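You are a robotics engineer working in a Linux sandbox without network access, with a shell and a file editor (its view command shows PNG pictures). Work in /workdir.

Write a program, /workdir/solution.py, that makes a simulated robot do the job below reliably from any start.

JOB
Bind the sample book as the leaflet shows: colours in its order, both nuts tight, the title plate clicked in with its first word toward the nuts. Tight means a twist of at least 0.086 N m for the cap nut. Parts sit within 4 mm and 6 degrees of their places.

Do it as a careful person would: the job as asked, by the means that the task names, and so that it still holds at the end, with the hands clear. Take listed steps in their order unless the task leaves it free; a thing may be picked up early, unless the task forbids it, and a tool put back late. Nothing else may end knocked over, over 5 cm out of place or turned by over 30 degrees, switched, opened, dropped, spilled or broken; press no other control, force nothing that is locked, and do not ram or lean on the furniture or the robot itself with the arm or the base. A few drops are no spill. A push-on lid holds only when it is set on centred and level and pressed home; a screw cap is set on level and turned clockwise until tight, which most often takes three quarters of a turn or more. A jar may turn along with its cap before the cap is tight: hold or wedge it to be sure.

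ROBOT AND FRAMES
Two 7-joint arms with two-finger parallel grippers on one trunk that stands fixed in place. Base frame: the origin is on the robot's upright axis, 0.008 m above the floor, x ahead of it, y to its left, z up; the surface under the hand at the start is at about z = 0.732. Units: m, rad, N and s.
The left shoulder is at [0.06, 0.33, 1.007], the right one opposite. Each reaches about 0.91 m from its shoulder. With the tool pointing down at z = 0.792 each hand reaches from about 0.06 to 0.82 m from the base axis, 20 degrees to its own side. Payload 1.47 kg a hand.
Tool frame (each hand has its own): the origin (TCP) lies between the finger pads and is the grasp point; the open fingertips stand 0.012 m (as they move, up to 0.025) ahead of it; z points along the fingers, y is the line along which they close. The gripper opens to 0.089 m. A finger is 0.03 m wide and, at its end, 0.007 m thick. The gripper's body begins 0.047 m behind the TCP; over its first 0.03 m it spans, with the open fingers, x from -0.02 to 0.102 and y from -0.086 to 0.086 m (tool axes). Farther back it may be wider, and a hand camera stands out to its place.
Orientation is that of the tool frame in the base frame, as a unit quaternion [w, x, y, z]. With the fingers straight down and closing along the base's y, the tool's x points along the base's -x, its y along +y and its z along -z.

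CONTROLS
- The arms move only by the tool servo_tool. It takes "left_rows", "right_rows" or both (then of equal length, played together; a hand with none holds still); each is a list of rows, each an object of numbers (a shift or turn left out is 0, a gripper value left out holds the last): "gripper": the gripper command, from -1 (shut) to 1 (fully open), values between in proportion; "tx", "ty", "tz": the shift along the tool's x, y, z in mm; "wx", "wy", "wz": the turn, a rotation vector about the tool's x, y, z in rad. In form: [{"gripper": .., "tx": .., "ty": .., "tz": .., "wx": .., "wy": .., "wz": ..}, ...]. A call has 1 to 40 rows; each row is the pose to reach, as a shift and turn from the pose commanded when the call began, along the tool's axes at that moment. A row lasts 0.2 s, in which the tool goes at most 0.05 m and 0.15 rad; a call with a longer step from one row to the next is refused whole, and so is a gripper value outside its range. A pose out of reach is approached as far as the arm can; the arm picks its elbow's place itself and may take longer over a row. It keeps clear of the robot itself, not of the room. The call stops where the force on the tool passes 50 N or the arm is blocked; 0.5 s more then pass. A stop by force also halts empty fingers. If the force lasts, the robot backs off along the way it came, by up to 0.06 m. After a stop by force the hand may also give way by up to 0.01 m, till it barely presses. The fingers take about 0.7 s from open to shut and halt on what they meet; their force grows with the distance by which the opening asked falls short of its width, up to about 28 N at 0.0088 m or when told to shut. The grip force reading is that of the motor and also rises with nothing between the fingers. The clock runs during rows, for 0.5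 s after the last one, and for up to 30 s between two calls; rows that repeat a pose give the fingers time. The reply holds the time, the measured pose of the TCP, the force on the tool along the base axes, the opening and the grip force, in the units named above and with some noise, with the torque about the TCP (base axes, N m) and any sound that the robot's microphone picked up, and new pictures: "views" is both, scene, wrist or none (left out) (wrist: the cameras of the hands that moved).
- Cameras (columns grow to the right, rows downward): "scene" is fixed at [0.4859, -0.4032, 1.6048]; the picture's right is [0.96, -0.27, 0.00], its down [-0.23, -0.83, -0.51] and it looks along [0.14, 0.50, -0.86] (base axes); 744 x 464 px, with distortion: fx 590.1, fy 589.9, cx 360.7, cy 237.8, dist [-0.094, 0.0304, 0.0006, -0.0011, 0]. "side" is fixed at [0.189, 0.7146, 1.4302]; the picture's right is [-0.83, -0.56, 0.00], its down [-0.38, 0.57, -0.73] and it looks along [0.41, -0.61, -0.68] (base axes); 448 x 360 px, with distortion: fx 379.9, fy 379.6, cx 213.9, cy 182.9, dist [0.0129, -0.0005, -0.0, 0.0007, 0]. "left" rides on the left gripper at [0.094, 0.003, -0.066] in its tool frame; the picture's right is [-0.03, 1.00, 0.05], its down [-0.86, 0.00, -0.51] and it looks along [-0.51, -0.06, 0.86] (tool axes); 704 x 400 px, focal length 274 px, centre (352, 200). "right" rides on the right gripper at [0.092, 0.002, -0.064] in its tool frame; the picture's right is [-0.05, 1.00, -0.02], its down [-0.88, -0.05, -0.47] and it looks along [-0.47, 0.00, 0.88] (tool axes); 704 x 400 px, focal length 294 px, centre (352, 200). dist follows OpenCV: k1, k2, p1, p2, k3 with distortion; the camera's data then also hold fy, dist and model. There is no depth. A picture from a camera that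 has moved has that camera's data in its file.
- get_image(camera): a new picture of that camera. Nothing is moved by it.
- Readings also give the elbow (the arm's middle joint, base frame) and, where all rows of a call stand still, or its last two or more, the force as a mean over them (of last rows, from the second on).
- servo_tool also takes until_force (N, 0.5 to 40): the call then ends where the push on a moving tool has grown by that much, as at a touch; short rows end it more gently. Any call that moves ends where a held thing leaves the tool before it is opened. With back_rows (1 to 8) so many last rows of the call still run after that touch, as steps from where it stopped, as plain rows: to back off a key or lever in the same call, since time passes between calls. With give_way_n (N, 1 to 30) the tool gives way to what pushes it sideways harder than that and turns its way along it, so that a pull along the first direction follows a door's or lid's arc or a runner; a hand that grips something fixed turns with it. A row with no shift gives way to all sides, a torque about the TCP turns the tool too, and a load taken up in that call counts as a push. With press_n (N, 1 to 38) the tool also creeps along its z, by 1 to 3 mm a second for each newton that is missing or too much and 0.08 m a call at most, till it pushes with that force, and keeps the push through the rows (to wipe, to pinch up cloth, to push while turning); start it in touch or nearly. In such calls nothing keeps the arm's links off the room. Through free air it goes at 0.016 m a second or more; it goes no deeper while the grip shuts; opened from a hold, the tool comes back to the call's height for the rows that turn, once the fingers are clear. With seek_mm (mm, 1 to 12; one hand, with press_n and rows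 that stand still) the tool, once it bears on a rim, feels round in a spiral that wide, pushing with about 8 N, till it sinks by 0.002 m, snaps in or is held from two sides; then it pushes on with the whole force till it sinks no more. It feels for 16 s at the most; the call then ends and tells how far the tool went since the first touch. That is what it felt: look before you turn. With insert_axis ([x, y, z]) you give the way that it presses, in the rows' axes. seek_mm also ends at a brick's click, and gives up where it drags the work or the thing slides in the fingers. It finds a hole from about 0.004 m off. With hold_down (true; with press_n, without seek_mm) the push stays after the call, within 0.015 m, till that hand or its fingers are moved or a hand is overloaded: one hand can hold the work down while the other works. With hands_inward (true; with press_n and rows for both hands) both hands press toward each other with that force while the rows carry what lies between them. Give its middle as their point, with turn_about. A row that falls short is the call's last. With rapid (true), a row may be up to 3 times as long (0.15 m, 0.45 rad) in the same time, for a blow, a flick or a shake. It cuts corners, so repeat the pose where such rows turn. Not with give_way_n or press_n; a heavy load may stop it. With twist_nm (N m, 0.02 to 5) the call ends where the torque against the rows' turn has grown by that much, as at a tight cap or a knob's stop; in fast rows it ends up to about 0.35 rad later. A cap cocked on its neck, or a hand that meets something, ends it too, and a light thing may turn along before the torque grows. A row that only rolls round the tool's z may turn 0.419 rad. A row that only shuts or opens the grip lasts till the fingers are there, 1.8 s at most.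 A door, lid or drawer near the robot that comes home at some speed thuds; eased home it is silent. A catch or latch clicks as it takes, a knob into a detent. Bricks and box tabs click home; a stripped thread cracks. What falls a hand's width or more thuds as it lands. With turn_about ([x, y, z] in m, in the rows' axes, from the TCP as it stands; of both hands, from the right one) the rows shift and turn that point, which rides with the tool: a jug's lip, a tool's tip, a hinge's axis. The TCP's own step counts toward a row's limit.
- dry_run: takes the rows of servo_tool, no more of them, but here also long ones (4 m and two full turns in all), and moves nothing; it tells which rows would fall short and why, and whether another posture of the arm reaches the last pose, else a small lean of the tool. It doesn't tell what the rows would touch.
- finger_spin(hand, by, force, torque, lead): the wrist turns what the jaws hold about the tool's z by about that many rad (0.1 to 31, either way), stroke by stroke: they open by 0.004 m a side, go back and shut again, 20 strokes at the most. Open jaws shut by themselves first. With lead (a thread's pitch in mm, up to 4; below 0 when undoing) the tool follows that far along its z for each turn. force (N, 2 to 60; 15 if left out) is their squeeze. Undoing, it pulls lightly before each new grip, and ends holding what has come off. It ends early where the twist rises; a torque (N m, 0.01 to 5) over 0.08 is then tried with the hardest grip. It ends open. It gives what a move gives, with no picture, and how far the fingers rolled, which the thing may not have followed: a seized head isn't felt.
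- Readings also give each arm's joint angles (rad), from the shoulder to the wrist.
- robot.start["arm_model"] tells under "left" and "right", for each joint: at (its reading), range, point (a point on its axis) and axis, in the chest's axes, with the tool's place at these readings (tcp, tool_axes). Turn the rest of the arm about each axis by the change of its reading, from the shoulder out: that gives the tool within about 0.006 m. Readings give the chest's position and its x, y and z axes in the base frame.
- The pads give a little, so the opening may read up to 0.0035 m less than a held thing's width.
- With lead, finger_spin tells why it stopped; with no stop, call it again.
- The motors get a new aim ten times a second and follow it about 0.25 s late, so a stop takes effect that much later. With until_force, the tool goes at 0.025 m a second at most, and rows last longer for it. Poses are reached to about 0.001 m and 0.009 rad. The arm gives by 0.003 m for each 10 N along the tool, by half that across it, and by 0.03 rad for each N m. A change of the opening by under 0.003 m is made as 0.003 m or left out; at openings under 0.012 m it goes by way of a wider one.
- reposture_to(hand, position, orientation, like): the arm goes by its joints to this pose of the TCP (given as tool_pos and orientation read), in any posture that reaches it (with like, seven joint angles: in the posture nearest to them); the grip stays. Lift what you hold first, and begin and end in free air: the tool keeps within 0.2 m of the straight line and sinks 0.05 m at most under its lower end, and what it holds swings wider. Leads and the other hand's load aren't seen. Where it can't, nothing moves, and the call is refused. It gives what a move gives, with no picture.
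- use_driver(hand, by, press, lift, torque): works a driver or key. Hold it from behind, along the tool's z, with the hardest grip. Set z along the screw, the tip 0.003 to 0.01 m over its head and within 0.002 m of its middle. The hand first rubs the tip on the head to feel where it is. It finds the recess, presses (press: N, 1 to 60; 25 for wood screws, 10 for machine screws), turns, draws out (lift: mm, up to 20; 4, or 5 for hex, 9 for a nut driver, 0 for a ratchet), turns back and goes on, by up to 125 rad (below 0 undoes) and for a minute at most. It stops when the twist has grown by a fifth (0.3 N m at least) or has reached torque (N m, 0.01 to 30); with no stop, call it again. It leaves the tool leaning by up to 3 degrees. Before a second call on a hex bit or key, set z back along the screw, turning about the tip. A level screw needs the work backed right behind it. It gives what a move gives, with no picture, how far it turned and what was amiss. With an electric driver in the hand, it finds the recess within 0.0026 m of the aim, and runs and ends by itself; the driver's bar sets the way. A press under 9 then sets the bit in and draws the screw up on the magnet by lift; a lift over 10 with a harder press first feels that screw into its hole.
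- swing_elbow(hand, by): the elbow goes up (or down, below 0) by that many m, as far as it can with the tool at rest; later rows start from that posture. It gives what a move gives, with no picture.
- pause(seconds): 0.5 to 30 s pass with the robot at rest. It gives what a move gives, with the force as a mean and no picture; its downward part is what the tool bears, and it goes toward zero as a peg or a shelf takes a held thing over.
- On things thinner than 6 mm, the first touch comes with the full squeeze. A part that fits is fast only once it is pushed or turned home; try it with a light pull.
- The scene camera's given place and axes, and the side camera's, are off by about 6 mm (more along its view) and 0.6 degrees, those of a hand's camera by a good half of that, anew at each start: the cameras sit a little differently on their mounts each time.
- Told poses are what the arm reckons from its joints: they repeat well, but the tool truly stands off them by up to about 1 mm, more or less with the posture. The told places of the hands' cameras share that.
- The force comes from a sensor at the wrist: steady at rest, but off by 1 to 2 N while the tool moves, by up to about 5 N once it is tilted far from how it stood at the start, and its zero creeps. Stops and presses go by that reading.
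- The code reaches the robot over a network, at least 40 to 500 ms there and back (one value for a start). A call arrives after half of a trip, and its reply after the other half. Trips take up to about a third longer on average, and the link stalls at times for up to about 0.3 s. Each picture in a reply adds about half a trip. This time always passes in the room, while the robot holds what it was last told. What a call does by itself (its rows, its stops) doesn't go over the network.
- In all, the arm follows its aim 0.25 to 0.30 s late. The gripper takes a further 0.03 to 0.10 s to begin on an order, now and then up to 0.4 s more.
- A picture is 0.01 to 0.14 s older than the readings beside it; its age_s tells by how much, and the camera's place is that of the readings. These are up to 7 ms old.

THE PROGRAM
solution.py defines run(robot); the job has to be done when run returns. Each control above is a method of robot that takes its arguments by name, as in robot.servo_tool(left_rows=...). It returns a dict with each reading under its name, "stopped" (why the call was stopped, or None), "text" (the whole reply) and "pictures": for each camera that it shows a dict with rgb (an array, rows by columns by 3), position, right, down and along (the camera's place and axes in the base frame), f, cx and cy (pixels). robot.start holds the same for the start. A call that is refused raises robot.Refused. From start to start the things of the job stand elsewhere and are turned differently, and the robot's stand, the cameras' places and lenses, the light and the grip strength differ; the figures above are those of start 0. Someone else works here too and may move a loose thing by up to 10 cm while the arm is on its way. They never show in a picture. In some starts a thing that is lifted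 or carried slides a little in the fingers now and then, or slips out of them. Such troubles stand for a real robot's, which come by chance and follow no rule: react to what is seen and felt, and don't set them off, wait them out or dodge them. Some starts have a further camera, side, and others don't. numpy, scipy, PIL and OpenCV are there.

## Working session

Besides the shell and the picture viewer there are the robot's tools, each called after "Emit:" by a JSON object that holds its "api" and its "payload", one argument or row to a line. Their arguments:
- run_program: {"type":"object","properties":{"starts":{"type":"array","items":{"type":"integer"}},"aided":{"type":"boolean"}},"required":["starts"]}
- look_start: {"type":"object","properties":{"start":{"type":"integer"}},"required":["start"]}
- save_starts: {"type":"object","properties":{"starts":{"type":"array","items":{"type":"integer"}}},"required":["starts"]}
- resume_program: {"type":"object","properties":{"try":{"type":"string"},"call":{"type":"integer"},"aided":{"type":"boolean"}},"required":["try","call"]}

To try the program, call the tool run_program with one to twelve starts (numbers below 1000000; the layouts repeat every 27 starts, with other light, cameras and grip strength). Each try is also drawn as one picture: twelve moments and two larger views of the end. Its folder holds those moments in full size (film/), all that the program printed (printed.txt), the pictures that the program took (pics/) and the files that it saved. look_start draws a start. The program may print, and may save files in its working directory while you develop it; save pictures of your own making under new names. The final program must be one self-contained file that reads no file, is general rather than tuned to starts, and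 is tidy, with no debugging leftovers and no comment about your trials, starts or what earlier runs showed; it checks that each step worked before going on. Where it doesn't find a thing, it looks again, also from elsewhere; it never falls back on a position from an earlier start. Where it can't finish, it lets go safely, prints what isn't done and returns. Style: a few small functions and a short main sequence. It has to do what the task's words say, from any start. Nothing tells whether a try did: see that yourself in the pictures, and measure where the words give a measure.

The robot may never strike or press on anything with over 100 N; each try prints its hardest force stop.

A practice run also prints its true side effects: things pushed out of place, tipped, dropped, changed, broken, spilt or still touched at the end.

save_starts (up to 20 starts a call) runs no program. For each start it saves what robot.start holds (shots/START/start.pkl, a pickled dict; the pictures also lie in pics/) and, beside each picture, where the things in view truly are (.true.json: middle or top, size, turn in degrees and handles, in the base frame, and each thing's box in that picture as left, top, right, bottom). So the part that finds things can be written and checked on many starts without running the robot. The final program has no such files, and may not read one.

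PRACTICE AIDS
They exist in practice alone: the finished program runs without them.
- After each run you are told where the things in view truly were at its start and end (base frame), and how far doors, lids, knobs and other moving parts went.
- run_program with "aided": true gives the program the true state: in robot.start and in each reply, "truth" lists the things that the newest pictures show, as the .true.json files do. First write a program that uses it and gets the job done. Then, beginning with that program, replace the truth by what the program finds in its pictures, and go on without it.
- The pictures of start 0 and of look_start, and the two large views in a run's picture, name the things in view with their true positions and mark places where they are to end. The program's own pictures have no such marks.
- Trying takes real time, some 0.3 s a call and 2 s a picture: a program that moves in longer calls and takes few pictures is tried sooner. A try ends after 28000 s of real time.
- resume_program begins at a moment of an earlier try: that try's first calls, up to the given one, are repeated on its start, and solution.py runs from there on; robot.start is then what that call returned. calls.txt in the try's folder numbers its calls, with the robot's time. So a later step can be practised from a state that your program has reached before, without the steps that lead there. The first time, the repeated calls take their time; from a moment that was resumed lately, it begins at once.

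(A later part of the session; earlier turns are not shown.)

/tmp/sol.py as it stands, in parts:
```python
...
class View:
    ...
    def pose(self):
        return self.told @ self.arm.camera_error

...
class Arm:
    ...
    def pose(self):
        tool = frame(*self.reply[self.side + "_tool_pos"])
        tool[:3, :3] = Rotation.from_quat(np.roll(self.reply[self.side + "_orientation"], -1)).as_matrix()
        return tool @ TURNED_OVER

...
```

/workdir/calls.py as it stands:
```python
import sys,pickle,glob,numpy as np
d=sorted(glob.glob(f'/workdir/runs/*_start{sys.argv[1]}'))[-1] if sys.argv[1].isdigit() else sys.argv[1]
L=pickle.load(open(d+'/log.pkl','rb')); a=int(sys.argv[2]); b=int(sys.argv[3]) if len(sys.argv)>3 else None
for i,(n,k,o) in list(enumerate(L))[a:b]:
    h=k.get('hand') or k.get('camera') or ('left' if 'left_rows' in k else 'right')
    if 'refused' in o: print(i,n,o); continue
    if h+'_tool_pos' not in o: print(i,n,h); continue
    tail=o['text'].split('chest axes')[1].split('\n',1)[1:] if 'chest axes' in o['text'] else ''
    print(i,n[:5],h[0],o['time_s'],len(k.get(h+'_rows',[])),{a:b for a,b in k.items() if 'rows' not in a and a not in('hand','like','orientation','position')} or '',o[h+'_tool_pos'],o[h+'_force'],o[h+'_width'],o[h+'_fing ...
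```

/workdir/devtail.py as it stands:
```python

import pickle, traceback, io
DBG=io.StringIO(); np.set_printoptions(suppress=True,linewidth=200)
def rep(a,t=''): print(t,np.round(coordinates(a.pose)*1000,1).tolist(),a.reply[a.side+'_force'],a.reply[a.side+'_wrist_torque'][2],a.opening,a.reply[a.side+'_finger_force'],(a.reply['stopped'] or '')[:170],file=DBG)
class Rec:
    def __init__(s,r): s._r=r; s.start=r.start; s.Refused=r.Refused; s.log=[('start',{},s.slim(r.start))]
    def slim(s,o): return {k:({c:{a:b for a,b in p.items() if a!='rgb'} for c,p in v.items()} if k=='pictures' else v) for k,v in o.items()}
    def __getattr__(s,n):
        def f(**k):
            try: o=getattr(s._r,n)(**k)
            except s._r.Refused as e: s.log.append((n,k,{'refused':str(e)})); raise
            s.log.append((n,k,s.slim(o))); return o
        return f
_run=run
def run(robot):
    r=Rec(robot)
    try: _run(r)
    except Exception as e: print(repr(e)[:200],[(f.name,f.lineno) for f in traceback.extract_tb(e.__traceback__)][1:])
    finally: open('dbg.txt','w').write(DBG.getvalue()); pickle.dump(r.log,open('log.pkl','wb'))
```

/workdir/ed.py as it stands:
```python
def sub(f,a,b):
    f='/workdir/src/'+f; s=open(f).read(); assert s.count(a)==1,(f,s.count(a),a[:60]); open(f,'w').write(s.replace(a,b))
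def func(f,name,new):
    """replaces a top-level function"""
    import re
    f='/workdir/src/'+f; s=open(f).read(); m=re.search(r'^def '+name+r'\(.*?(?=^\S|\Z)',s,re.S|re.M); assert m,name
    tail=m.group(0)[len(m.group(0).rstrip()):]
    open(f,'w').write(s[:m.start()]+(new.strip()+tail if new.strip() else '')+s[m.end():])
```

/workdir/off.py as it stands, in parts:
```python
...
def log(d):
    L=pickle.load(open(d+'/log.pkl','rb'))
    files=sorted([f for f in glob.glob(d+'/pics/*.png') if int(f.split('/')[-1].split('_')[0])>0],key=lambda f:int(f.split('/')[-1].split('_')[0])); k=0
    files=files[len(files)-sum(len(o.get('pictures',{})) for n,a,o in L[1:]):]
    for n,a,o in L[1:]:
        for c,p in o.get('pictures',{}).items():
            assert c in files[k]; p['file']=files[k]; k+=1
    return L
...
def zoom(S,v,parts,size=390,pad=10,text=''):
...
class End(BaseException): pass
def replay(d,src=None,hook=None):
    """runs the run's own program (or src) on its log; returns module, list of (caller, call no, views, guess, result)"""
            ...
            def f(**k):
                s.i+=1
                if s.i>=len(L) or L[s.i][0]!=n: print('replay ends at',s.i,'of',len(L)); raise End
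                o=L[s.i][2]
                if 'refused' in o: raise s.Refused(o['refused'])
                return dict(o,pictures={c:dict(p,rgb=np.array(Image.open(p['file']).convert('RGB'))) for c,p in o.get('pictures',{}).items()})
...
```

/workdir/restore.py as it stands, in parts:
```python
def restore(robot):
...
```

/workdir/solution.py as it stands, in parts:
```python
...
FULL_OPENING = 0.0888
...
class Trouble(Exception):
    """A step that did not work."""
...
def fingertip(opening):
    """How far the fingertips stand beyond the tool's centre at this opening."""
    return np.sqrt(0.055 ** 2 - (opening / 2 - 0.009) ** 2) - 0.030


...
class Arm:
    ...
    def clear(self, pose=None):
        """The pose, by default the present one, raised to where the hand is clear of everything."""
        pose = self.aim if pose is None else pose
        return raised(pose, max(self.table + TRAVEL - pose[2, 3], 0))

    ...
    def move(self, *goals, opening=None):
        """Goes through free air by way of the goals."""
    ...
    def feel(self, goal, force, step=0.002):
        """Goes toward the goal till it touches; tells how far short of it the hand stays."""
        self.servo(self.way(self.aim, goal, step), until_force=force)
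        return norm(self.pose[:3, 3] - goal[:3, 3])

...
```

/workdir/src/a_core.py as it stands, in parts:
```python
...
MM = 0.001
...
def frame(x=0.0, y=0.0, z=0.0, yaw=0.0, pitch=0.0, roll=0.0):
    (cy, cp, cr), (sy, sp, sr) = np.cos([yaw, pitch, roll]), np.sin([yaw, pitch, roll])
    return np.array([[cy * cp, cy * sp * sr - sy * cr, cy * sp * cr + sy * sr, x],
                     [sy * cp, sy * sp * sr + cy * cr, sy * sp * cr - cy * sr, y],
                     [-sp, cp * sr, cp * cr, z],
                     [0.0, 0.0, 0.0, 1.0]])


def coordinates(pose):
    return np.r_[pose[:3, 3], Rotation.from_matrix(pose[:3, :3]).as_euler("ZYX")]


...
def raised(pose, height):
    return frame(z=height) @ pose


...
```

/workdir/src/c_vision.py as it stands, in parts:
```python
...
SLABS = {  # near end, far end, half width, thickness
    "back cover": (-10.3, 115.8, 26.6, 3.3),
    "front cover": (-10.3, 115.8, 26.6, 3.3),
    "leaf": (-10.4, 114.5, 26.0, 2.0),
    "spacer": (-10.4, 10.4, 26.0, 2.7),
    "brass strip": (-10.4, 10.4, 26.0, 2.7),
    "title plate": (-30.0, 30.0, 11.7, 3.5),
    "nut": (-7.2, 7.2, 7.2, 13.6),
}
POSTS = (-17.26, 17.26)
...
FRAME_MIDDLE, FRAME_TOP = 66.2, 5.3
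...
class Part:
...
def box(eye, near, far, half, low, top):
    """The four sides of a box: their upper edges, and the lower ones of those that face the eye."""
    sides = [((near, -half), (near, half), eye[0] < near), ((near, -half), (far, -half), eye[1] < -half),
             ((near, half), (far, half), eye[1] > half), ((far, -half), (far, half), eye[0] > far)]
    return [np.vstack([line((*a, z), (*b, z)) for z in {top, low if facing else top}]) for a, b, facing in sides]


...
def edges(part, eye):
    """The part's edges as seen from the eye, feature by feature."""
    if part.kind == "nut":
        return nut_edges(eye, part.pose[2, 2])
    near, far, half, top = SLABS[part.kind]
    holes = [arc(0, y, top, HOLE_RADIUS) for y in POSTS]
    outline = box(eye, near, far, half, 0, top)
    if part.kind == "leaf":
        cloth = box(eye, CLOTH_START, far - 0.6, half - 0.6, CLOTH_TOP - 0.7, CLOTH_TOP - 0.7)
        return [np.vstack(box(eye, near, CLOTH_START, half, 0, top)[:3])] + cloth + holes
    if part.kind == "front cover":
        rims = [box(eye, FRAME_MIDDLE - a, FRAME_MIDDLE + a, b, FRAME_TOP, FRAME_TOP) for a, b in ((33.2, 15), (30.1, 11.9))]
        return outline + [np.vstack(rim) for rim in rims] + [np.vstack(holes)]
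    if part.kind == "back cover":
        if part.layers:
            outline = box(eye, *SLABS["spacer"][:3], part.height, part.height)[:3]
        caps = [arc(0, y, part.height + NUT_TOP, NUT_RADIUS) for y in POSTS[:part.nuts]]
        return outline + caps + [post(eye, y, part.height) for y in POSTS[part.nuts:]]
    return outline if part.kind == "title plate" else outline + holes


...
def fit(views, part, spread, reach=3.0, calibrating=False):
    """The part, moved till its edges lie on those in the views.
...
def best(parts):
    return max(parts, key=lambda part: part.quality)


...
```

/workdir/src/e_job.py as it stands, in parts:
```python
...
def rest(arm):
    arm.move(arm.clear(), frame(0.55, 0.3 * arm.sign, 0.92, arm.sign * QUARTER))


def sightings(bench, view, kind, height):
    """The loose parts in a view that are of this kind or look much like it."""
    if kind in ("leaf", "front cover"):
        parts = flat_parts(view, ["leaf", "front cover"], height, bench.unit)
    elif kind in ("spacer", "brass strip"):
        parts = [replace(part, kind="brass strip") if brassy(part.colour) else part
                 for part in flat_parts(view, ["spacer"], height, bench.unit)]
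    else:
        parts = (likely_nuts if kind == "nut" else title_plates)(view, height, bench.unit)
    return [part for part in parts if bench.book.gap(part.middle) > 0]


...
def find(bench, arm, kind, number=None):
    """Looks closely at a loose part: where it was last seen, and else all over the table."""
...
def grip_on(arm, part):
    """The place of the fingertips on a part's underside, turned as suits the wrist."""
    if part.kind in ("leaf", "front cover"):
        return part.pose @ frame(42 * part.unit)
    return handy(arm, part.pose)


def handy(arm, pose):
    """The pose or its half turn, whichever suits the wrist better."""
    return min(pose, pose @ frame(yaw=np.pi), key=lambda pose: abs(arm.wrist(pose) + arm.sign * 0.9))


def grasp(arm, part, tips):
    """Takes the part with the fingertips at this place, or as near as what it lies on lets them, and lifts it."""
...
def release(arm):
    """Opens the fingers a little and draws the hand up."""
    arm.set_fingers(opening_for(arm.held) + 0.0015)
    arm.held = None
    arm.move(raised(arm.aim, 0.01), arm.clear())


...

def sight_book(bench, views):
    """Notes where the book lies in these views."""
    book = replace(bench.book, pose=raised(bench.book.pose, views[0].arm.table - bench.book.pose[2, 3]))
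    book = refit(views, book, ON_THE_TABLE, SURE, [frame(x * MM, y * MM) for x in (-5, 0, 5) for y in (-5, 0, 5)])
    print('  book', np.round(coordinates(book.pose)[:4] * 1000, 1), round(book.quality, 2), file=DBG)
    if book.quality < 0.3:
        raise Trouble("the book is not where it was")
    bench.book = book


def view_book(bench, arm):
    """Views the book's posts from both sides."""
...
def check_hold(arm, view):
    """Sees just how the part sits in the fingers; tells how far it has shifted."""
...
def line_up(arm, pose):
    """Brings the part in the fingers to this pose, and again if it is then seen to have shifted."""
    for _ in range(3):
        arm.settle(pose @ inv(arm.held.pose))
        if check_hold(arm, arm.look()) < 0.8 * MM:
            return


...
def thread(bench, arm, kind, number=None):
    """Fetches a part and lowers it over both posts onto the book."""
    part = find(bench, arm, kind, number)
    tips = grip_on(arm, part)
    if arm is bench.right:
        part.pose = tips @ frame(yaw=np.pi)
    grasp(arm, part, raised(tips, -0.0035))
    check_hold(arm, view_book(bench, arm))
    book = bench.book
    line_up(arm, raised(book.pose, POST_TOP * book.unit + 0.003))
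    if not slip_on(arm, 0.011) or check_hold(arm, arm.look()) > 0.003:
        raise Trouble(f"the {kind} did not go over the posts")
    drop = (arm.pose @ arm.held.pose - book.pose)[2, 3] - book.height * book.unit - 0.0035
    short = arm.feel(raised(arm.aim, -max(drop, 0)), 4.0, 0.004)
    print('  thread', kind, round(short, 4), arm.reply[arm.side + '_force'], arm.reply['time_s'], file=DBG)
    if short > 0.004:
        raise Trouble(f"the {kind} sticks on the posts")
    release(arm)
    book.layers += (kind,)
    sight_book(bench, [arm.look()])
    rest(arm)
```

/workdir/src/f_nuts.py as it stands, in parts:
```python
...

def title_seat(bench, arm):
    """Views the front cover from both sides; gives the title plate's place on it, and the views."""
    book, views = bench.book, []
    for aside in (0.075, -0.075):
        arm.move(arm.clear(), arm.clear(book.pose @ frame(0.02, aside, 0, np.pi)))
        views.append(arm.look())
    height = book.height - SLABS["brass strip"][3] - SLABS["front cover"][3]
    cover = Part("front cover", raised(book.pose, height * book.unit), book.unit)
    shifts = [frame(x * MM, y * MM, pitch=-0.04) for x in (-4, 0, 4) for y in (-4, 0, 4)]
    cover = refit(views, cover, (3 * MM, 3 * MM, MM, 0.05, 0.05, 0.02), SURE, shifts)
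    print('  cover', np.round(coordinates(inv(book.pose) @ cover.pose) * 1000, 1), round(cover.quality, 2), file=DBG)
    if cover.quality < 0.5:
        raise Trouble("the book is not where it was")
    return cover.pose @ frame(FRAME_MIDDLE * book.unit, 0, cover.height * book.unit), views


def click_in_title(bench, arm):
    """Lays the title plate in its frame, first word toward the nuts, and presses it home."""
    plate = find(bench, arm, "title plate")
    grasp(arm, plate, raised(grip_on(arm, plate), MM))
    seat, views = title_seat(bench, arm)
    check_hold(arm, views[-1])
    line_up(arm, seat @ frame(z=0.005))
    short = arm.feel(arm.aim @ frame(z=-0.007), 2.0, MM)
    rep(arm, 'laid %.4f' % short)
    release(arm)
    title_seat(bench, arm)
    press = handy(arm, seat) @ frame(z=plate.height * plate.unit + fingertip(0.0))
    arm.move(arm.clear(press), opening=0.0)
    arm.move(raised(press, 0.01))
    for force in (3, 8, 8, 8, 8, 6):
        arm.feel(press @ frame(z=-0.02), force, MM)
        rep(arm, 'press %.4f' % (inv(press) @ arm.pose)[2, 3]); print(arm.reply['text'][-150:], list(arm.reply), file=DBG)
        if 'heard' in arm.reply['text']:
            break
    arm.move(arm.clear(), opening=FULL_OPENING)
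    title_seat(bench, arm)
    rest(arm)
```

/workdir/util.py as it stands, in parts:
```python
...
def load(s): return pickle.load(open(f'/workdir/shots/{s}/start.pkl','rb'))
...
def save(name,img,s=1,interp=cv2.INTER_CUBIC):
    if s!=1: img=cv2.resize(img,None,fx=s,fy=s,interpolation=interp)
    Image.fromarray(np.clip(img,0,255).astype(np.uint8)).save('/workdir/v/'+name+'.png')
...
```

```bash
cd /workdir && cat $(ls -d runs/* | tail -1)/dbg.txt
```

```text
drag 0.027800000000000047 [  0.4 -30.3  -0.2   1.4   1.4  -7.1] [-2.1, 0.6, 11.1] None
drag [-0.1  2.4 -8.8 -0.  -1.4  7.1] [0.5, 0.0, -1.2] None
drag 0.07950000000000002 [-0.5 81.3 -0.6  0.  -0.   8.5] [-2.8, -0.6, 11.6] None
drag [ 0.3 -1.8 -9.5 -0.   0.  -8.5] [0.4, 0.1, 0.5] None
start [('back co', [0.393, 0.04, 0.767], 91.0, 0, [0.741, 0.793]), ('front c', [0.392, 0.04, 0.781], 91.0, 0, [0.778, 0.784])]
survey right [('nu', np.float32(0.97)), ('nu', np.float32(0.97))]
  nut 1 [ 0.6007 -0.026   0.015 ] [ 0.  0. -1.] 0.33
  nut 1 [ 0.6038 -0.0232  0.0143] [0. 0. 1.] 0.96
found nut None [ 0.6038 -0.0232  0.7557] 0.0 0.96
  grip costs [3.02 3.04 2.51 1.48 2.08 2.99 3.02 3.01 2.53 1.54 2.15 3.  ]
  grasp [  0.6   0.2 -28.8  -2.8  -0.   -2.8] 0.0007 25.9 [0.6, -0.1, 0.9]
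  book [ 393.5  -13.6  741.4 1593.2] 0.73
hold [391.1, 112.9, 799.6, -3118.3, 1.5, 955.9] [-0.7, 0.9, 3.9] -0.12 0.0 22.4 
  book [ 393.7  -13.8  741.4 1597. ] 0.8
  held [  1.5   0.1 -29.1   0.    9.2  -1. ] 0.78
   settle [-0.5 -0.3 -1.  -1.2  3.5  3.2]
   settle [ 0.   0.1 -0.1 -2.9  1.7  4.1]
  held [  2.1  -0.  -29.3  -0.   15.1  -0.9] 0.83
on [409.8, -12.2, 818.8, -997.1, -12.6, -2.2] [0.6, -0.3, 1.0] -0.03 0.0152 25.2 stopped in row 3 (right hand): the force on the tool changed by as much as was asked; the commanded pose now lies on the row's line, as far along as the tool got
  sunk [ 0.00131621 -0.00196794  0.00462819]
spin 16.93 [409.2, -13.4, 816.2, 457.9, 12.5, -9.4] [0.3, 0.1, 1.0] -0.02 0.0244 0.1 
spin 17.628 [407.2, -15.4, 813.9, 1660.1, 19.0, 17.8] [0.1, 0.2, 1.0] -0.01 0.0244 0.0 
spin 0.96 [406.1, -15.3, 814.2, 1610.6, 20.8, 21.6] [0.2, 0.0, 1.1] -0.02 0.0244 0.1 the twist at the wrist rose to the torque asked for
nut1 [('back co', [0.391, 0.038, 0.767], 88.0, 0, [0.741, 0.793]), ('front c', [0.391, 0.038, 0.783], 88.0, 2, [0.777, 0.788])]
  nut 1 [ 0.5808 -0.0963  0.015 ] [ 0.  0. -1.] 0.3
  nut 1 [ 0.5834 -0.0925  0.0143] [0. 0. 1.] 0.97
found nut None [ 0.5834 -0.0925  0.7557] 0.0 0.97
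  grip costs [3.02 2.99 2.04 1.52 1.89 2.89 3.01 2.98 2.1  1.56 1.96 2.92]
  grasp [ -0.6   0.6 -27.1  -0.4   3.1   2.6] 0.0007 23.9 [0.1, 0.0, 0.8]
  book [ 388.3  -15.7  741.4 1541. ] 0.45
hold [392.3, 111.2, 803.1, 3111.2, 2.2, 954.1] [-0.3, 0.7, 2.7] -0.12 0.0 22.9 
  book [ 388.5  -15.5  741.4 1533.6] 0.51
  held [  0.6   0.1 -27.4  -0.   11.8  -0.5] 0.76
   settle [-0.9 -0.7  0.3  1.5 -0.9  3.7]
   settle [-0.2  0.2 -0.5  1.6 -1.9  1.9]
  held [  0.3   0.2 -27.9  -0.   15.7  -0.9] 0.84
on [370.5, -14.2, 817.1, -1001.6, -10.7, 1.3] [0.1, -0.4, 1.0] -0.01 0.0152 23.6 stopped in row 3 (right hand): the force on the tool changed by as much as was asked; the commanded pose now lies on the row's line, as far along as the tool got
  sunk [ 0.00056229 -0.00083661  0.00503949]
spin 19.373 [369.1, -15.5, 814.4, 1147.7, 6.5, -10.1] [0.5, -0.1, 0.7] -0.01 0.0244 0.2 
spin 17.471 [369.8, -15.8, 811.9, 2527.8, -0.3, 19.0] [0.5, 0.2, 0.3] -0.03 0.0244 0.1 
spin 0.017 [369.5, -15.8, 812.0, 2400.7, 5.1, 13.1] [0.6, 0.1, 0.3] -0.02 0.0244 0.1 the twist at the wrist rose to the torque asked for
nut2 [('back co', [0.39, 0.037, 0.767], 87.0, 0, [0.741, 0.793]), ('front c', [0.39, 0.036, 0.784], 87.0, 3, [0.777, 0.79])]
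hold [394.1, 111.0, 804.5, 3104.0, 1.3, 951.4] [-0.8, 0.6, 4.1] -0.11 0.0 22.7 
  book [ 388.   -17.5  741.4 1519.6] 0.41
   settle [ 0.1 -0.4 -0.3  3.3  2.7  0.8]
   settle [-0.3  0.7 -0.4 -1.1  2.1  8. ]
   settle [ 0.4 -0.3  0.5 -1.1  2.1  8. ]
   settle [ 0.2  0.3 -0.3 -1.1  1.9  3.5]
spin 1.117 [404.0, -17.6, 813.2, -2646.8, -4.4, 1.0] [0.5, -0.2, 0.4] -0.02 0.0244 0.0 the twist at the wrist rose to the torque asked for
  book [ 387.7  -17.5  741.4 1519.6] 0.44
   settle [-0.2 -0.2 -0.4 -1.1  1.   1.8]
spin 0.035 [370.1, -16.4, 813.3, -1147.7, -1.1, -1.7] [0.3, -0.1, 0.4] -0.02 0.0244 0.0 the twist at the wrist rose to the torque asked for
  book [ 387.7  -17.5  741.4 1520.4] 0.48
   settle [ 0.1 -0.2 -0.1 -2.9  1.9  3.5]
spin 0.035 [405.0, -18.0, 813.5, -1083.9, -2.1, -3.4] [0.3, -0.2, 0.4] -0.03 0.0244 0.0 the twist at the wrist rose to the torque asked for
  book [ 388.   -17.5  741.4 1521.6] 0.44
   settle [ 0.4  0.2 -0.1  1.6  1.8 -1. ]
   settle [-0.5  0.5 -0.1 -2.9  2.5 -3.7]
   settle [ 0.1 -0.4 -0.2 -1.1  1.8 -1. ]
   settle [ 0.1 -0.5  0.3 -1.1  1.8 -1. ]
spin 0.035 [370.3, -16.6, 812.4, -1115.5, -1.7, 1.1] [0.2, -0.1, 0.4] -0.02 0.0244 0.1 the twist at the wrist rose to the torque asked for
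tight [('back co', [0.39, 0.037, 0.767], 87.0, 0, [0.741, 0.793]), ('front c', [0.391, 0.036, 0.784], 87.0, 3, [0.777, 0.79])]
survey right [('ti', np.float32(0.99))]
found title plate None [ 0.6035 -0.1654  0.7588] 88.0 0.98
  grasp [   -0.1    -0.1   -26.3 -3139.2    -1.4    -1.4] -0.0004 22.0 [0.6, 0.0, 0.3]
  cover [ -2.3   0.2  36.6   0.2 -54.3   2.6] 0.43
```

```bash
cd /workdir && python - <<'E'
from off import *
S,F=replay('runs/024_start1')
B=[f for f in F if 'sight_book' in f[0]]; C=[f for f in F if 'title_seat' in f[0]]
ims=[zoom(S,v,[f[4]],size=330,pad=25) for f in (B[-1],C[-1]) for v in f[2]]
ims+=[zoom(S,v,[S.replace(f[4],pose=S.raised(f[4].pose,0))],size=330,pad=25) for f in ([f for f in B if f[4].nuts==1][-1],[f for f in B if f[4].nuts==0][-1]) for v in f[2]]
save('a',tile(ims,4))
E
```

```text
trouble the book is not where it was
```

View /workdir/v/a.png

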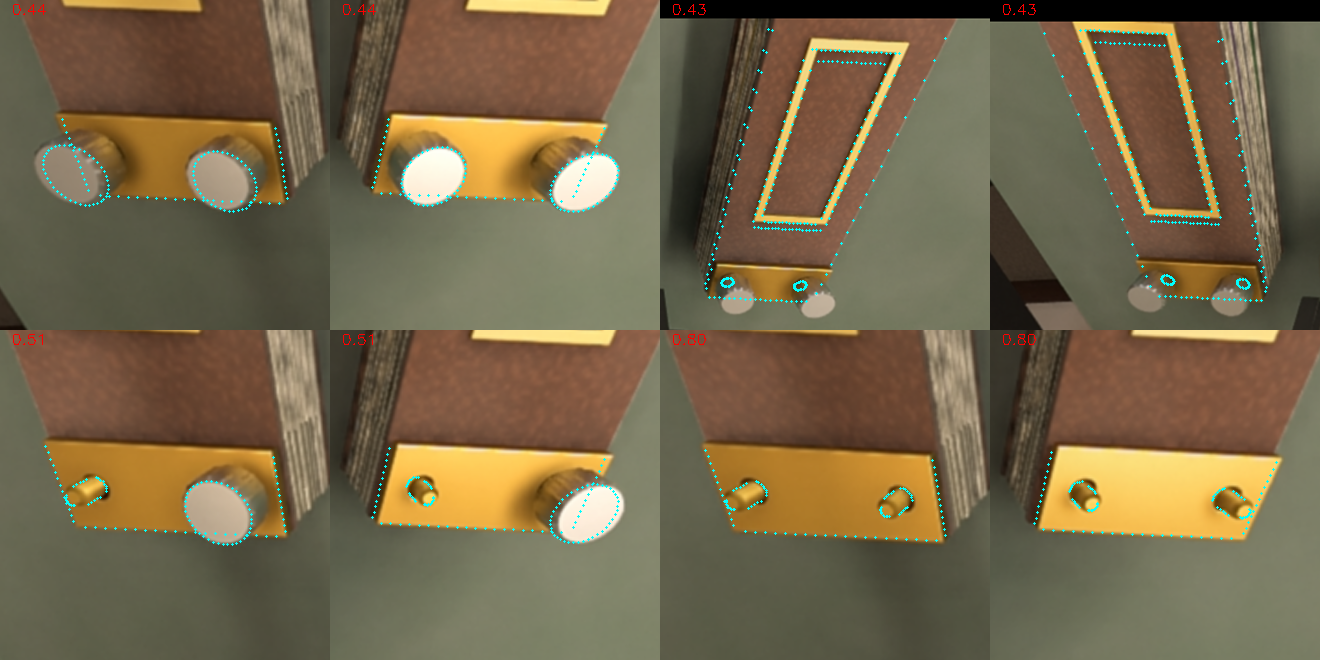

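```bash
cd /workdir && cut -c1-260 runs/023_start1/dbg.txt; echo; cut -c1-260 runs/022_start1/dbg.txt; python - <<'E'
import pickle
L=pickle.load(open('runs/024_start1/log.pkl','rb'))
for i,(n,k,o) in enumerate(L):
    if n=='finger_spin': print(i,o['time_s'],o['fingers rolled'],o['strokes'],o['right_wrist_torque'],o['left_force'])
    if n=='get_image' and k['camera']=='scene': print(i,[(t['name'][:3],t['centre'][2],t['tilt'],t['foot_top_z'][1]) for t in o['truth']])
print([o for n,k,o in L if n=='finger_spin'][1]['text'][-400:])
E
tail -3 runs/024_start1/calls.txt
```

```text
 [438.5, 103.2, 782.1, 3140.7, -1.8, 873.6] [0.9, 0.3, -1.1] -0.12 0.0 23.3 
 [410.6, -15.2, 816.0, -2208.0, 1.8, 0.9] [0.2, -0.2, 0.8] -0.03 0.0244 0.0 
874.3 16.005 7 -0.117
 [411.1, -15.0, 814.3, 2498.7, 8.2, -0.6] [0.2, 0.0, 0.8] -0.01 0.0244 0.1 
913.3 10.996 5 1.424
spun [('front c', [0.395, 0.039, 0.781], 89.0, 0, [0.778, 0.784])]
1.8 [('front c', [0.395, 0.039, 0.781], 88.0, 0, [0.778, 0.784])]
3.6 [('front c', [0.395, 0.039, 0.781], 89.0, 0, [0.778, 0.784])]
-0.01 [-0.03, -0.03, -0.04, -0.04, -0.04, -0.03, -0.05, -0.02, -0.04, -0.04, -0.03, -0.03]
 [411.1, -15.3, 813.9, 1582.1, -1.4, -1.4] [0.0, 0.2, 1.0] -0.03 0.0152 28.0 
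5.4 [('front c', [0.395, 0.039, 0.781], 89.0, 0, [0.778, 0.784])]
7.2 [('front c', [0.395, 0.039, 0.783], 89.0, 1, [0.779, 0.787])]
-0.01 [-0.03, -0.03, -0.03, -0.03, -0.04, -0.04, -0.04, -0.03, -0.04, -0.03, -0.01, -0.04]
 [411.7, -14.4, 814.9, 1582.1, -1.4, 4.2] [0.1, -0.3, 1.0] -0.04 0.0152 28.2 
9.0 [('front c', [0.395, 0.039, 0.783], 89.0, 3, [0.777, 0.789])]
10.8 [('front c', [0.395, 0.039, 0.783], 89.0, 3, [0.777, 0.79])]
-0.02 [-0.03, -0.03, -0.04, -0.03, -0.03, -0.03, -0.02, -0.03, -0.01, 0.02, -0.01, 0.03]
 [410.5, -14.9, 814.3, 1586.3, -1.4, -1.4] [-0.6, -0.3, 0.9] 0.03 0.0152 27.6 
12.6 [('front c', [0.394, 0.038, 0.784], 87.0, 3, [0.777, 0.79])]
14.4 [('front c', [0.396, 0.047, 0.785], 89.0, 4, [0.777, 0.793])]
-0.03 [0.07, 0.04, -0.01, 0.04, 0.05, 0.05, 0.06, 0.08, 0.09, -0.01, -0.01, -0.01]
 [411.8, -15.0, 815.0, 1582.1, -2.8, -0.0] [0.2, -0.7, 0.8] -0.01 0.0156 27.5 
twisted [('front c', [0.396, 0.047, 0.785], 89.0, 4, [0.777, 0.793])]
up [('front c', [0.396, 0.047, 0.784], 89.0, 4, [0.776, 0.792])]
end [('front c', [0.396, 0.047, 0.784], 89.0, 4, [0.776, 0.792])]

start [('back co', [0.394, 0.038, 0.767], 90.0, 0), ('black s', [0.394, 0.037, 0.775], 90.0, 0), ('front c', [0.394, 0.039, 0.781], 90.0, 0)]
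 [394.9, 110.7, 816.6, 3138.9, -0.9, 945.2] [0.5, 0.3, -1.0] -0.07 0.0 23.3 
 [394.3, 111.0, 800.0, 3138.9, -0.9, 945.2] [0.8, 0.5, -0.9] -0.09 0.0 22.9 stopped in row 11 (left hand): the force on the tool changed by as much as was asked; the commanded pose now lies on the row's line, as far along as the tool got
 [395.5, 108.1, 799.4, 3139.8, 0.9, 945.2] [-1.3, 5.9, 6.8] -0.14 0.0 22.5 
0 [410.8, -18.9, 815.9, 1058.9, 6.3, 13.0] [0.2, -0.2, 0.9] -0.02 0.0244 0.1 
880.3 19.024 7 [1.1, 3.6, 8.3] [0.77, 0.234, -0.049, 2.224, 0.031, 0.695, 2.782]
0 [('back co', [0.394, 0.035, 0.766], 90.0, 1), ('black s', [0.394, 0.033, 0.776], 90.0, 0), ('front c', [0.395, 0.034, 0.781], 90.0, 0)]
1 [410.5, -20.8, 815.2, 1362.6, -0.1, 12.8] [0.5, 0.1, 1.0] -0.02 0.0244 0.0 
948.5 15.394 7 [1.0, 3.2, 8.5] [0.703, 0.23, 0.016, 2.234, 0.012, 0.686, 2.487]
1 [('back co', [0.394, 0.033, 0.767], 89.0, 0), ('black s', [0.394, 0.031, 0.775], 89.0, 0), ('front c', [0.395, 0.032, 0.78], 89.0, 0)]
2 [409.8, -21.2, 814.5, 2084.4, -7.3, 11.2] [0.3, 0.0, 1.0] -0.02 0.0244 0.1 the twist at the wrist rose to the torque asked for
982.6 2.932 4 [0.3, 2.3, 10.6] [0.616, 0.23, 0.105, 2.236, -0.024, 0.684, 1.796]
2 [('back co', [0.394, 0.032, 0.767], 89.0, 0), ('black s', [0.394, 0.031, 0.776], 89.0, 1), ('front c', [0.394, 0.032, 0.781], 89.0, 1)]
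released [('back co', [0.394, 0.032, 0.767], 89.0, 0), ('black s', [0.394, 0.031, 0.778], 89.0, 3), ('front c', [0.395, 0.032, 0.783], 88.0, 3)]
 [439.9, 103.4, 782.2, 3141.6, 0.0, 873.6] [0.7, 0.1, -1.3] -0.11 0.0 22.8 
 [410.3, -20.7, 814.0, -2698.2, -13.7, -3.1] [0.3, -1.0, 0.7] 0.0 0.0152 28.3 
0 [0.02, 0.03, 0.01] [-0.3, 0.1, 0.8] [0.6, 0.2, -1.3]
1 [0.0, 0.05, 0.01] [0.5, -0.3, 0.7] [0.6, 0.3, -1.2]
2 [0.01, 0.05, 0.01] [0.0, 0.0, 0.6] [0.5, 0.3, -1.3]
3 [-0.01, 0.01, 0.01] [0.0, -0.1, 0.9] [1.2, -0.1, -1.4]
4 [-0.03, 0.02, 0.02] [-0.1, 0.2, 0.7] [1.0, 0.1, -1.4]
5 [0.03, 0.05, 0.1] [-0.4, -0.2, 1.0] [1.1, 0.3, -1.2]
6 [-0.03, 0.03, 0.17] [-0.9, 0.1, 0.8] [2.0, 0.3, -1.2]
7 [0.02, 0.04, 0.16] [-0.5, 0.3, 0.9] [1.9, -0.1, -1.7]
twisted [('back co', [0.395, 0.033, 0.767], 86.0, 0), ('black s', [0.395, 0.032, 0.778], 86.0, 3), ('front c', [0.396, 0.033, 0.784], 86.0, 4)]
end [('back co', [0.395, 0.021, 0.767], 85.0, 0), ('black s', [0.394, 0.02, 0.778], 85.0, 3), ('front c', [0.395, 0.021, 0.784], 84.0, 4)]
15 [('bac', 0.767, 0, 0.793), ('gre', 0.747, 0, 0.749), ('red', 0.752, 0, 0.754), ('blu', 0.756, 0, 0.759), ('yel', 0.761, 0, 0.764), ('pur', 0.766, 0, 0.768), ('ora', 0.771, 0, 0.773), ('bla', 0.775, 0, 0.778), ('fro', 0.781, 0, 0.784), ('spi', 0.784, 0, 0.786), ('cap', 0.756, 0, 0.763), ('cap', 0.756, 0, 0.763), ('tit', 0.761, 0, 0.763), ('lea', 0.75, 0, 0.758), ('spi', 0.75, 0, 0.759), ('sam', 0.869, 0, 0.998)]
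53 882.3 16.93 6 [-0.02, 0.04, -0.02] [0.3, -0.2, 1.5]
54 962.9 17.628 8 [-0.04, 0.01, -0.01] [0.5, 0.4, 4.0]
55 978.9 0.96 2 [-0.02, 0.03, -0.02] [0.5, 0.4, 5.2]
58 [('bac', 0.767, 0, 0.793), ('gre', 0.747, 0, 0.75), ('red', 0.752, 0, 0.754), ('blu', 0.757, 0, 0.76), ('yel', 0.762, 1, 0.765), ('pur', 0.767, 1, 0.771), ('ora', 0.772, 1, 0.776), ('bla', 0.777, 2, 0.782), ('fro', 0.783, 2, 0.788), ('spi', 0.784, 2, 0.786), ('cap', 0.792, 0, 0.799), ('cap', 0.756, 0, 0.763), ('tit', 0.761, 0, 0.763), ('lea', 0.75, 0, 0.758), ('spi', 0.75, 0, 0.759), ('sam', 0.869, 0, 0.998)]
88 1110.9 19.373 7 [0.01, 0.06, -0.01] [0.4, -0.3, 1.3]
89 1189.8 17.471 8 [-0.04, 0.07, -0.03] [-0.4, -0.2, 3.3]
90 1201.4 0.017 2 [-0.02, 0.08, -0.02] [-0.4, -0.3, 3.1]
93 [('bac', 0.767, 0, 0.793), ('gre', 0.747, 0, 0.75), ('spa', 0.762, 1, 0.764), ('red', 0.752, 0, 0.755), ('spa', 0.757, 1, 0.759), ('blu', 0.757, 1, 0.761), ('spa', 0.753, 0, 0.754), ('yel', 0.762, 1, 0.766), ('spa', 0.748, 0, 0.749), ('pur', 0.767, 2, 0.772), ('ora', 0.773, 2, 0.778), ('spa', 0.771, 3, 0.773), ('bla', 0.778, 3, 0.783), ('spa', 0.767, 2, 0.769), ('fro', 0.784, 3, 0.79), ('spi', 0.783, 3, 0.786)]
108 1251.2 1.117 3 [0.02, 0.08, -0.02] [-0.2, 0.2, 3.8]
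116 1273.7 0.035 2 [0.0, 0.05, -0.02] [-0.1, 0.1, 3.9]
124 1295.0 0.035 2 [0.04, 0.05, -0.03] [0.1, 0.0, 3.7]
135 1321.0 0.035 2 [0.0, 0.04, -0.02] [0.0, 0.0, 3.7]
138 [('bac', 0.767, 0, 0.793), ('gre', 0.747, 0, 0.75), ('spa', 0.762, 1, 0.764), ('red', 0.752, 0, 0.755), ('spa', 0.757, 1, 0.759), ('blu', 0.757, 1, 0.76), ('yel', 0.762, 1, 0.766), ('spa', 0.748, 0, 0.749), ('pur', 0.767, 2, 0.772), ('ora', 0.773, 2, 0.777), ('spa', 0.771, 2, 0.773), ('bla', 0.778, 3, 0.783), ('spa', 0.767, 2, 0.769), ('fro', 0.784, 3, 0.79), ('spi', 0.783, 3, 0.786), ('cap', 0.792, 0, 0.799)]
t_force: [0.1, 0.2, 1.0]
right_mean force: [0.28, 0.09, 0.92]
right_wrist_torque: [-0.04, 0.01, -0.01]
right_width: 0.0244
right_finger_force: 0.0
right_joint angles: [0.965, 0.253, -0.23, 2.208, 0.082, 0.717, 2.161]
right_elbow: [0.1401, -0.2359, 1.278]
chest position: [-0.0001, 0.0001, 1.007]
chest axes: [[1.0, 0.0, 0.0001], [0.0, 1.0, 0.0], [-0.0001, 0.0, 1.0]]
fingers rolled: 17.628
strokes: 8
587 1356.9 s get_image
588 1359.0 s servo_tool
589 1359.1 s get_image
```

```bash
cd /workdir && python - <<'E'
from off import *
L=pickle.load(open('runs/024_start1/log.pkl','rb'))
for t in L[15][2]['truth'][8:15]: print({k:v for k,v in t.items() if k!='box'})
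np.set_printoptions(suppress=True,linewidth=200,precision=2)
S,F=replay('runs/024_start1'); MM=.001
B=[f for f in F if 'sight_book' in f[0]]; seen=set()
for f in B[::-1]:
    if f[1] in seen: continue
    seen.add(f[1]); b=f[4]; u=b.unit
    e=S.edges
    S.edges=lambda p,eye:S.box(eye,-10.4,10.4,26,0,0)
    s=S.fit(f[2],S.Part('spacer',S.raised(b.pose,42.5*u),u),(MM,MM,2*MM,.02,.03,0),2); S.edges=e
    print(b.nuts,S.coordinates(S.inv(b.pose)@s.pose)/np.r_[u,u,u,MM,MM,MM],round(s.quality,2),end=' ')
    for y in S.POSTS[:b.nuts]:
        n=S.fit(f[2],S.Part('nut',b.pose@S.frame(0,y*u,43*u),u),(MM,MM,2*MM,0,0,0),2); print(S.coordinates(S.inv(b.pose)@n.pose)[:3]/u,round(n.quality,2),end=' ')
    print()
print(u)
E
```

```text
{'name': 'front cover', 'centre': [0.392, 0.04, 0.781], 'size': [0.128, 0.054, 0.006], 'yaw': 91.0, 'tilt': 0, 'foot_top_z': [0.778, 0.784]}
{'name': 'spine bar', 'centre': [0.394, -0.013, 0.784], 'size': [0.021, 0.052, 0.004], 'yaw': -89.0, 'tilt': 0, 'foot_top_z': [0.782, 0.786]}
{'name': 'cap nut', 'centre': [0.604, -0.023, 0.756], 'size': [0.016, 0.016, 0.014], 'yaw': 72.0, 'tilt': 0, 'foot_top_z': [0.749, 0.763]}
{'name': 'cap nut', 'centre': [0.584, -0.093, 0.756], 'size': [0.016, 0.016, 0.014], 'yaw': -21.0, 'tilt': 0, 'foot_top_z': [0.749, 0.763]}
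{'name': 'title plate', 'centre': [0.604, -0.165, 0.761], 'size': [0.06, 0.023, 0.005], 'yaw': 88.0, 'tilt': 0, 'foot_top_z': [0.759, 0.763]}
{'name': 'leaf board', 'centre': [0.655, 0.342, 0.75], 'size': [0.322, 0.305, 0.017], 'yaw': -97.0, 'tilt': 0, 'foot_top_z': [0.741, 0.758]}
{'name': 'spine parts board', 'centre': [0.692, -0.125, 0.75], 'size': [0.201, 0.244, 0.018], 'yaw': -97.0, 'tilt': 0, 'foot_top_z': [0.741, 0.759]}
trouble the book is not where it was
2 [  0.21   0.29  43.29  -1.13 -16.07  -0.  ] 0.62 [  0.48 -16.53  43.41] 0.93 [ 0.43 17.92 43.31] 0.81 
2 [  0.14   0.23  43.3   -1.11 -17.     0.  ] 0.6 [  0.4  -16.64  43.39] 0.91 [ 0.3  17.82 43.23] 0.82 
2 [  0.23   0.3   43.33  -2.45 -14.93  -0.  ] 0.59 [  0.43 -16.59  43.34] 0.91 [ 0.4  17.86 43.19] 0.79 
2 [  0.36   0.54  43.5   -2.39 -13.67  -0.  ] 0.59 [  0.58 -16.41  43.59] 0.93 [ 0.37 18.09 43.3 ] 0.79 
1 [  0.23  -0.81  43.35   1.45 -14.55   0.  ] 0.77 [  0.43 -17.69  43.51] 0.94 
1 [  0.22  -0.85  43.34  -2.62 -18.37   0.  ] 0.71 [  0.52 -17.84  43.78] 0.92 
0 [ 0.24 -0.2  43.35 -5.44 -4.27  0.  ] 0.99 
0 [ 0.29 -0.47 43.26 -1.28 -4.14  0.  ] 0.99 
0.001009409639772141
```

```bash
cd /workdir && python - <<'E'
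from ed import *
sub('c_vision.py','"brass strip": (-10.4, 10.4, 26.0, 2.7)','"brass strip": (-10.4, 10.4, 26.0, 3.7)')
sub('c_vision.py','''(-30.0, 30.0, 11.7, 3.5),
''','''(-30.0, 30.0, 11.7, 4.5),
    "title frame": (-33.2, 33.2, 15.0, 2.0),
''')
sub('c_vision.py','''        if part.layers:
            outline = box(eye, *SLABS["spacer"][:3], part.height, part.height)[:3]
''','''        if part.layers:
            sides = box(eye, *SLABS["spacer"][:3], part.height, part.height)
            outline = [sides[0], np.vstack(sides[1:])] if "brass strip" in part.layers else [np.vstack(sides[:3])]
''')
sub('c_vision.py','''    if part.kind == "back cover":
''','''    if part.kind == "title frame":
        return outline + box(eye, -30.1, 30.1, 11.9, top, top)
    if part.kind == "back cover":
''')
sub('e_job.py','replace(part, kind="brass strip") if','replace(part, kind="brass strip", pose=raised(part.pose, -MM)) if')
sub('e_job.py','''    sight_book(bench, views)
    return views[-1]''','''    sight_book(bench, views)
    return views''')
sub('e_job.py','check_hold(arm, view_book(bench, arm))','check_hold(arm, view_book(bench, arm)[-1])')
sub('f_nuts.py','check_hold(arm, view_book(bench, arm))','check_hold(arm, view_book(bench, arm)[-1])')
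func('f_nuts.py','title_seat','''
def title_seat(bench, views):
    """The title plate's place: the floor of its frame on the front cover, which the tight nuts cant a little."""
    book = bench.book
    level = book.pose @ frame(*np.multiply((FRAME_MIDDLE, 0, book.height - SLABS["brass strip"][3]), book.unit))
    poses = [level @ frame(z=0.05 * cant, pitch=-cant) for cant in (0, 0.03, 0.06)]
    seat = best(fit(views, Part("title frame", pose, book.unit), (MM, MM, MM, 0.02, 0.02, 0.005), 2) for pose in poses)
    print('  seat', np.round(coordinates(inv(level) @ seat.pose) * 1000, 1), round(seat.quality, 2), file=DBG)
    if seat.quality < 0.6:
        raise Trouble("the title's frame is not to be seen")
    return seat.pose
''')
func('f_nuts.py','click_in_title','''
def click_in_title(bench, arm):
    """Lays the title plate in its frame, first word toward the nuts, and presses it home."""
    plate = find(bench, arm, "title plate")
    grasp(arm, plate, raised(grip_on(arm, plate), 1.5 * MM))
    views = view_book(bench, arm)
    seat = title_seat(bench, views)
    check_hold(arm, views[-1])
    line_up(arm, seat @ frame(z=0.005))
    short = arm.feel(arm.aim @ frame(z=-0.007), 2.0, MM)
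    rep(arm, 'laid %.4f' % short)
    release(arm)
    def see():
        laid = fit(view_book(bench, arm), replace(plate, pose=seat), (MM, MM, MM, 0.02, 0.02, 0.02), 2)
        print('  laid', np.round(coordinates(inv(seat) @ laid.pose) * 1000, 1), round(laid.quality, 2), file=DBG)
        print([(x['name'], x['centre'], x['foot_top_z'], x['tilt']) for x in arm.robot.get_image(camera='right').get('truth', []) if x['name'][:5] in ('front', 'title')], file=DBG)
    see()
    press = handy(arm, seat) @ frame(z=plate.height * plate.unit + fingertip(0.0))
    arm.move(arm.clear(press), opening=0.0)
    arm.move(raised(press, 0.01))
    for force in (3, 8, 8, 8, 8, 6):
        arm.feel(press @ frame(z=-0.02), force, MM)
        rep(arm, 'press %.4f' % (inv(press) @ arm.pose)[2, 3])
        if 'heard' in arm.reply['text']:
            print(arm.reply['text'][:250], list(arm.reply)[-8:], file=DBG)
            break
    arm.move(arm.clear(), opening=FULL_OPENING)
    see()
    rest(arm)
''')
E
cat > t2.py <<'E'

def run(robot):
    bench,left,right=restore(robot); left.aim=left.pose; right.aim=right.pose; left.pulls=[]; right.pulls=[]
    bench.book.pose=frame(0.388,-0.017,0.7414,1.52); bench.book.nuts=2
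    click_in_title(bench,right)
E
cat src/*.py restore.py t2.py devtail.py > solution.py; python -c "import solution"
```

```text
(no output)
```

Emit:
{"api": "resume_program", "payload": {
  "try": "024_start1",
  "call": 571,
  "aided": true
}}

```text
start 1: the program ran to its end; ended at 1353 s after 14 calls; force stops 0; side effects: none; picture: runs/025_start1/film.png
truly, at the start (base frame, m): back cover middle [0.58, 0.079, 0.767], turned 142.0 degrees; green sample leaf middle [0.684, 0.254, 0.761], turned 75.0 degrees; spacer middle [0.701, -0.055, 0.76], turned -81.0 degrees; red sample leaf middle [0.548, 0.443, 0.761], turned 61.0 degrees; spacer middle [0.699, -0.103, 0.76], turned -100.0 degrees; blue sample leaf middle [0.708, 0.418, 0.761], turned -93.0 degrees; spacer middle [0.696, -0.147, 0.76], turned -101.0 degrees; yellow sample leaf middle [0.603, 0.263, 0.761], turned -112.0 degrees; spacer middle [0.681, -0.202, 0.76], turned -107.0 degrees; purple sample leaf middle [0.625, 0.429, 0.761], turned 70.0 degrees; spacer middle [0.785, -0.061, 0.76], turned -96.0 degrees; orange sample leaf middle [0.781, 0.409, 0.761], turned -98.0 degrees; spacer middle [0.781, -0.106, 0.76], turned -65.0 degrees; black sample leaf middle [0.53, 0.273, 0.761], turned 62.0 degrees; spacer middle [0.771, -0.156, 0.76], turned 95.0 degrees; front cover middle [0.766, 0.248, 0.761], turned -106.0 degrees
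truly, at the end (base frame, m): back cover middle [0.39, 0.037, 0.767], turned 87.0 degrees; green sample leaf middle [0.391, 0.036, 0.747], turned 87.0 degrees; red sample leaf middle [0.39, 0.036, 0.752], turned 88.0 degrees; blue sample leaf middle [0.391, 0.036, 0.757], turned 87.0 degrees; yellow sample leaf middle [0.39, 0.036, 0.762], turned 87.0 degrees; purple sample leaf middle [0.391, 0.036, 0.767], turned 87.0 degrees; orange sample leaf middle [0.39, 0.036, 0.773], turned 87.0 degrees; black sample leaf middle [0.391, 0.036, 0.778], turned 87.0 degrees; front cover middle [0.391, 0.036, 0.784], turned 87.0 degrees; spine bar middle [0.388, -0.017, 0.783], turned -93.0 degrees; cap nut middle [0.405, -0.017, 0.792], turned 77.0 degrees; cap nut middle [0.37, -0.016, 0.792], turned -17.0 degrees; title plate middle [0.525, -0.158, 0.744], turned 95.0 degrees; spine parts board middle [0.692, -0.125, 0.75], turned -97.0 degrees; leaf board middle [0.655, 0.342, 0.75], turned -97.0 degrees; sample book leaflet middle [0.943, 0.117, 0.869], turned -86.0 degrees
Trouble('the right arm fell short (stopped in row 5 (right hand): the held thing left the tool; the commanded pose is now the measured one)') [('run', 1142), ('click_in_title', 1087), ('grasp', 806), ('move', 582)]
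```

```bash
cd /workdir && cut -c1-200 $(ls -d runs/* | tail -1)/dbg.txt
```

```text
survey right [('ti', np.float32(0.99))]
found title plate None [ 0.604  -0.1654  0.7577] 88.0 0.98
  grasp [   -0.5    -0.9   -26.1 -3137.     -1.3     4.3] -0.0004 22.6 [0.7, -0.2, 0.3]
```

```bash
cd /workdir && python calls.py runs/025_start1 9 20 200; ls runs/025_start1/film; python - <<'E'
from off import *
fs=sorted(glob.glob('runs/025_start1/film/*'))
print(Image.open(fs[0]).size)
E
```

```text
9 servo r 1345.1 8  [0.6035, -0.1661, 0.8568] [0.6, 0.0, 0.1] 0.0608 0.1  
10 get_image right
11 servo r 1348.3 6  [0.6043, -0.1655, 0.7993] [0.5, -0.2, 0.3] 0.0308 0.0  
12 servo r 1350.1 6 {'until_force': 2.5} [0.6048, -0.1659, 0.7839] [0.8, -0.1, 0.2] 0.0308 0.1  
13 servo r 1351.3 2  [0.6047, -0.1659, 0.7838] [0.7, -0.2, 0.3] 0.0232 22.6  
14 servo r 1352.7 5  [0.6041, -0.1658, 0.857] [0.8, -0.1, 0.1] 0.0144 0.0 stopped in row 5 (right hand): the held thing left the tool; stopped in row 5 (right hand): the held thing left the tool; the commanded pose is now the measured one
00_729s.png
01_768s.png
02_810s.png
03_882s.png
04_963s.png
05_1014s.png
06_1111s.png
07_1190s.png
08_1254s.png
09_1321s.png
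10_1329s.png
11_1353s.png
(640, 400)
```

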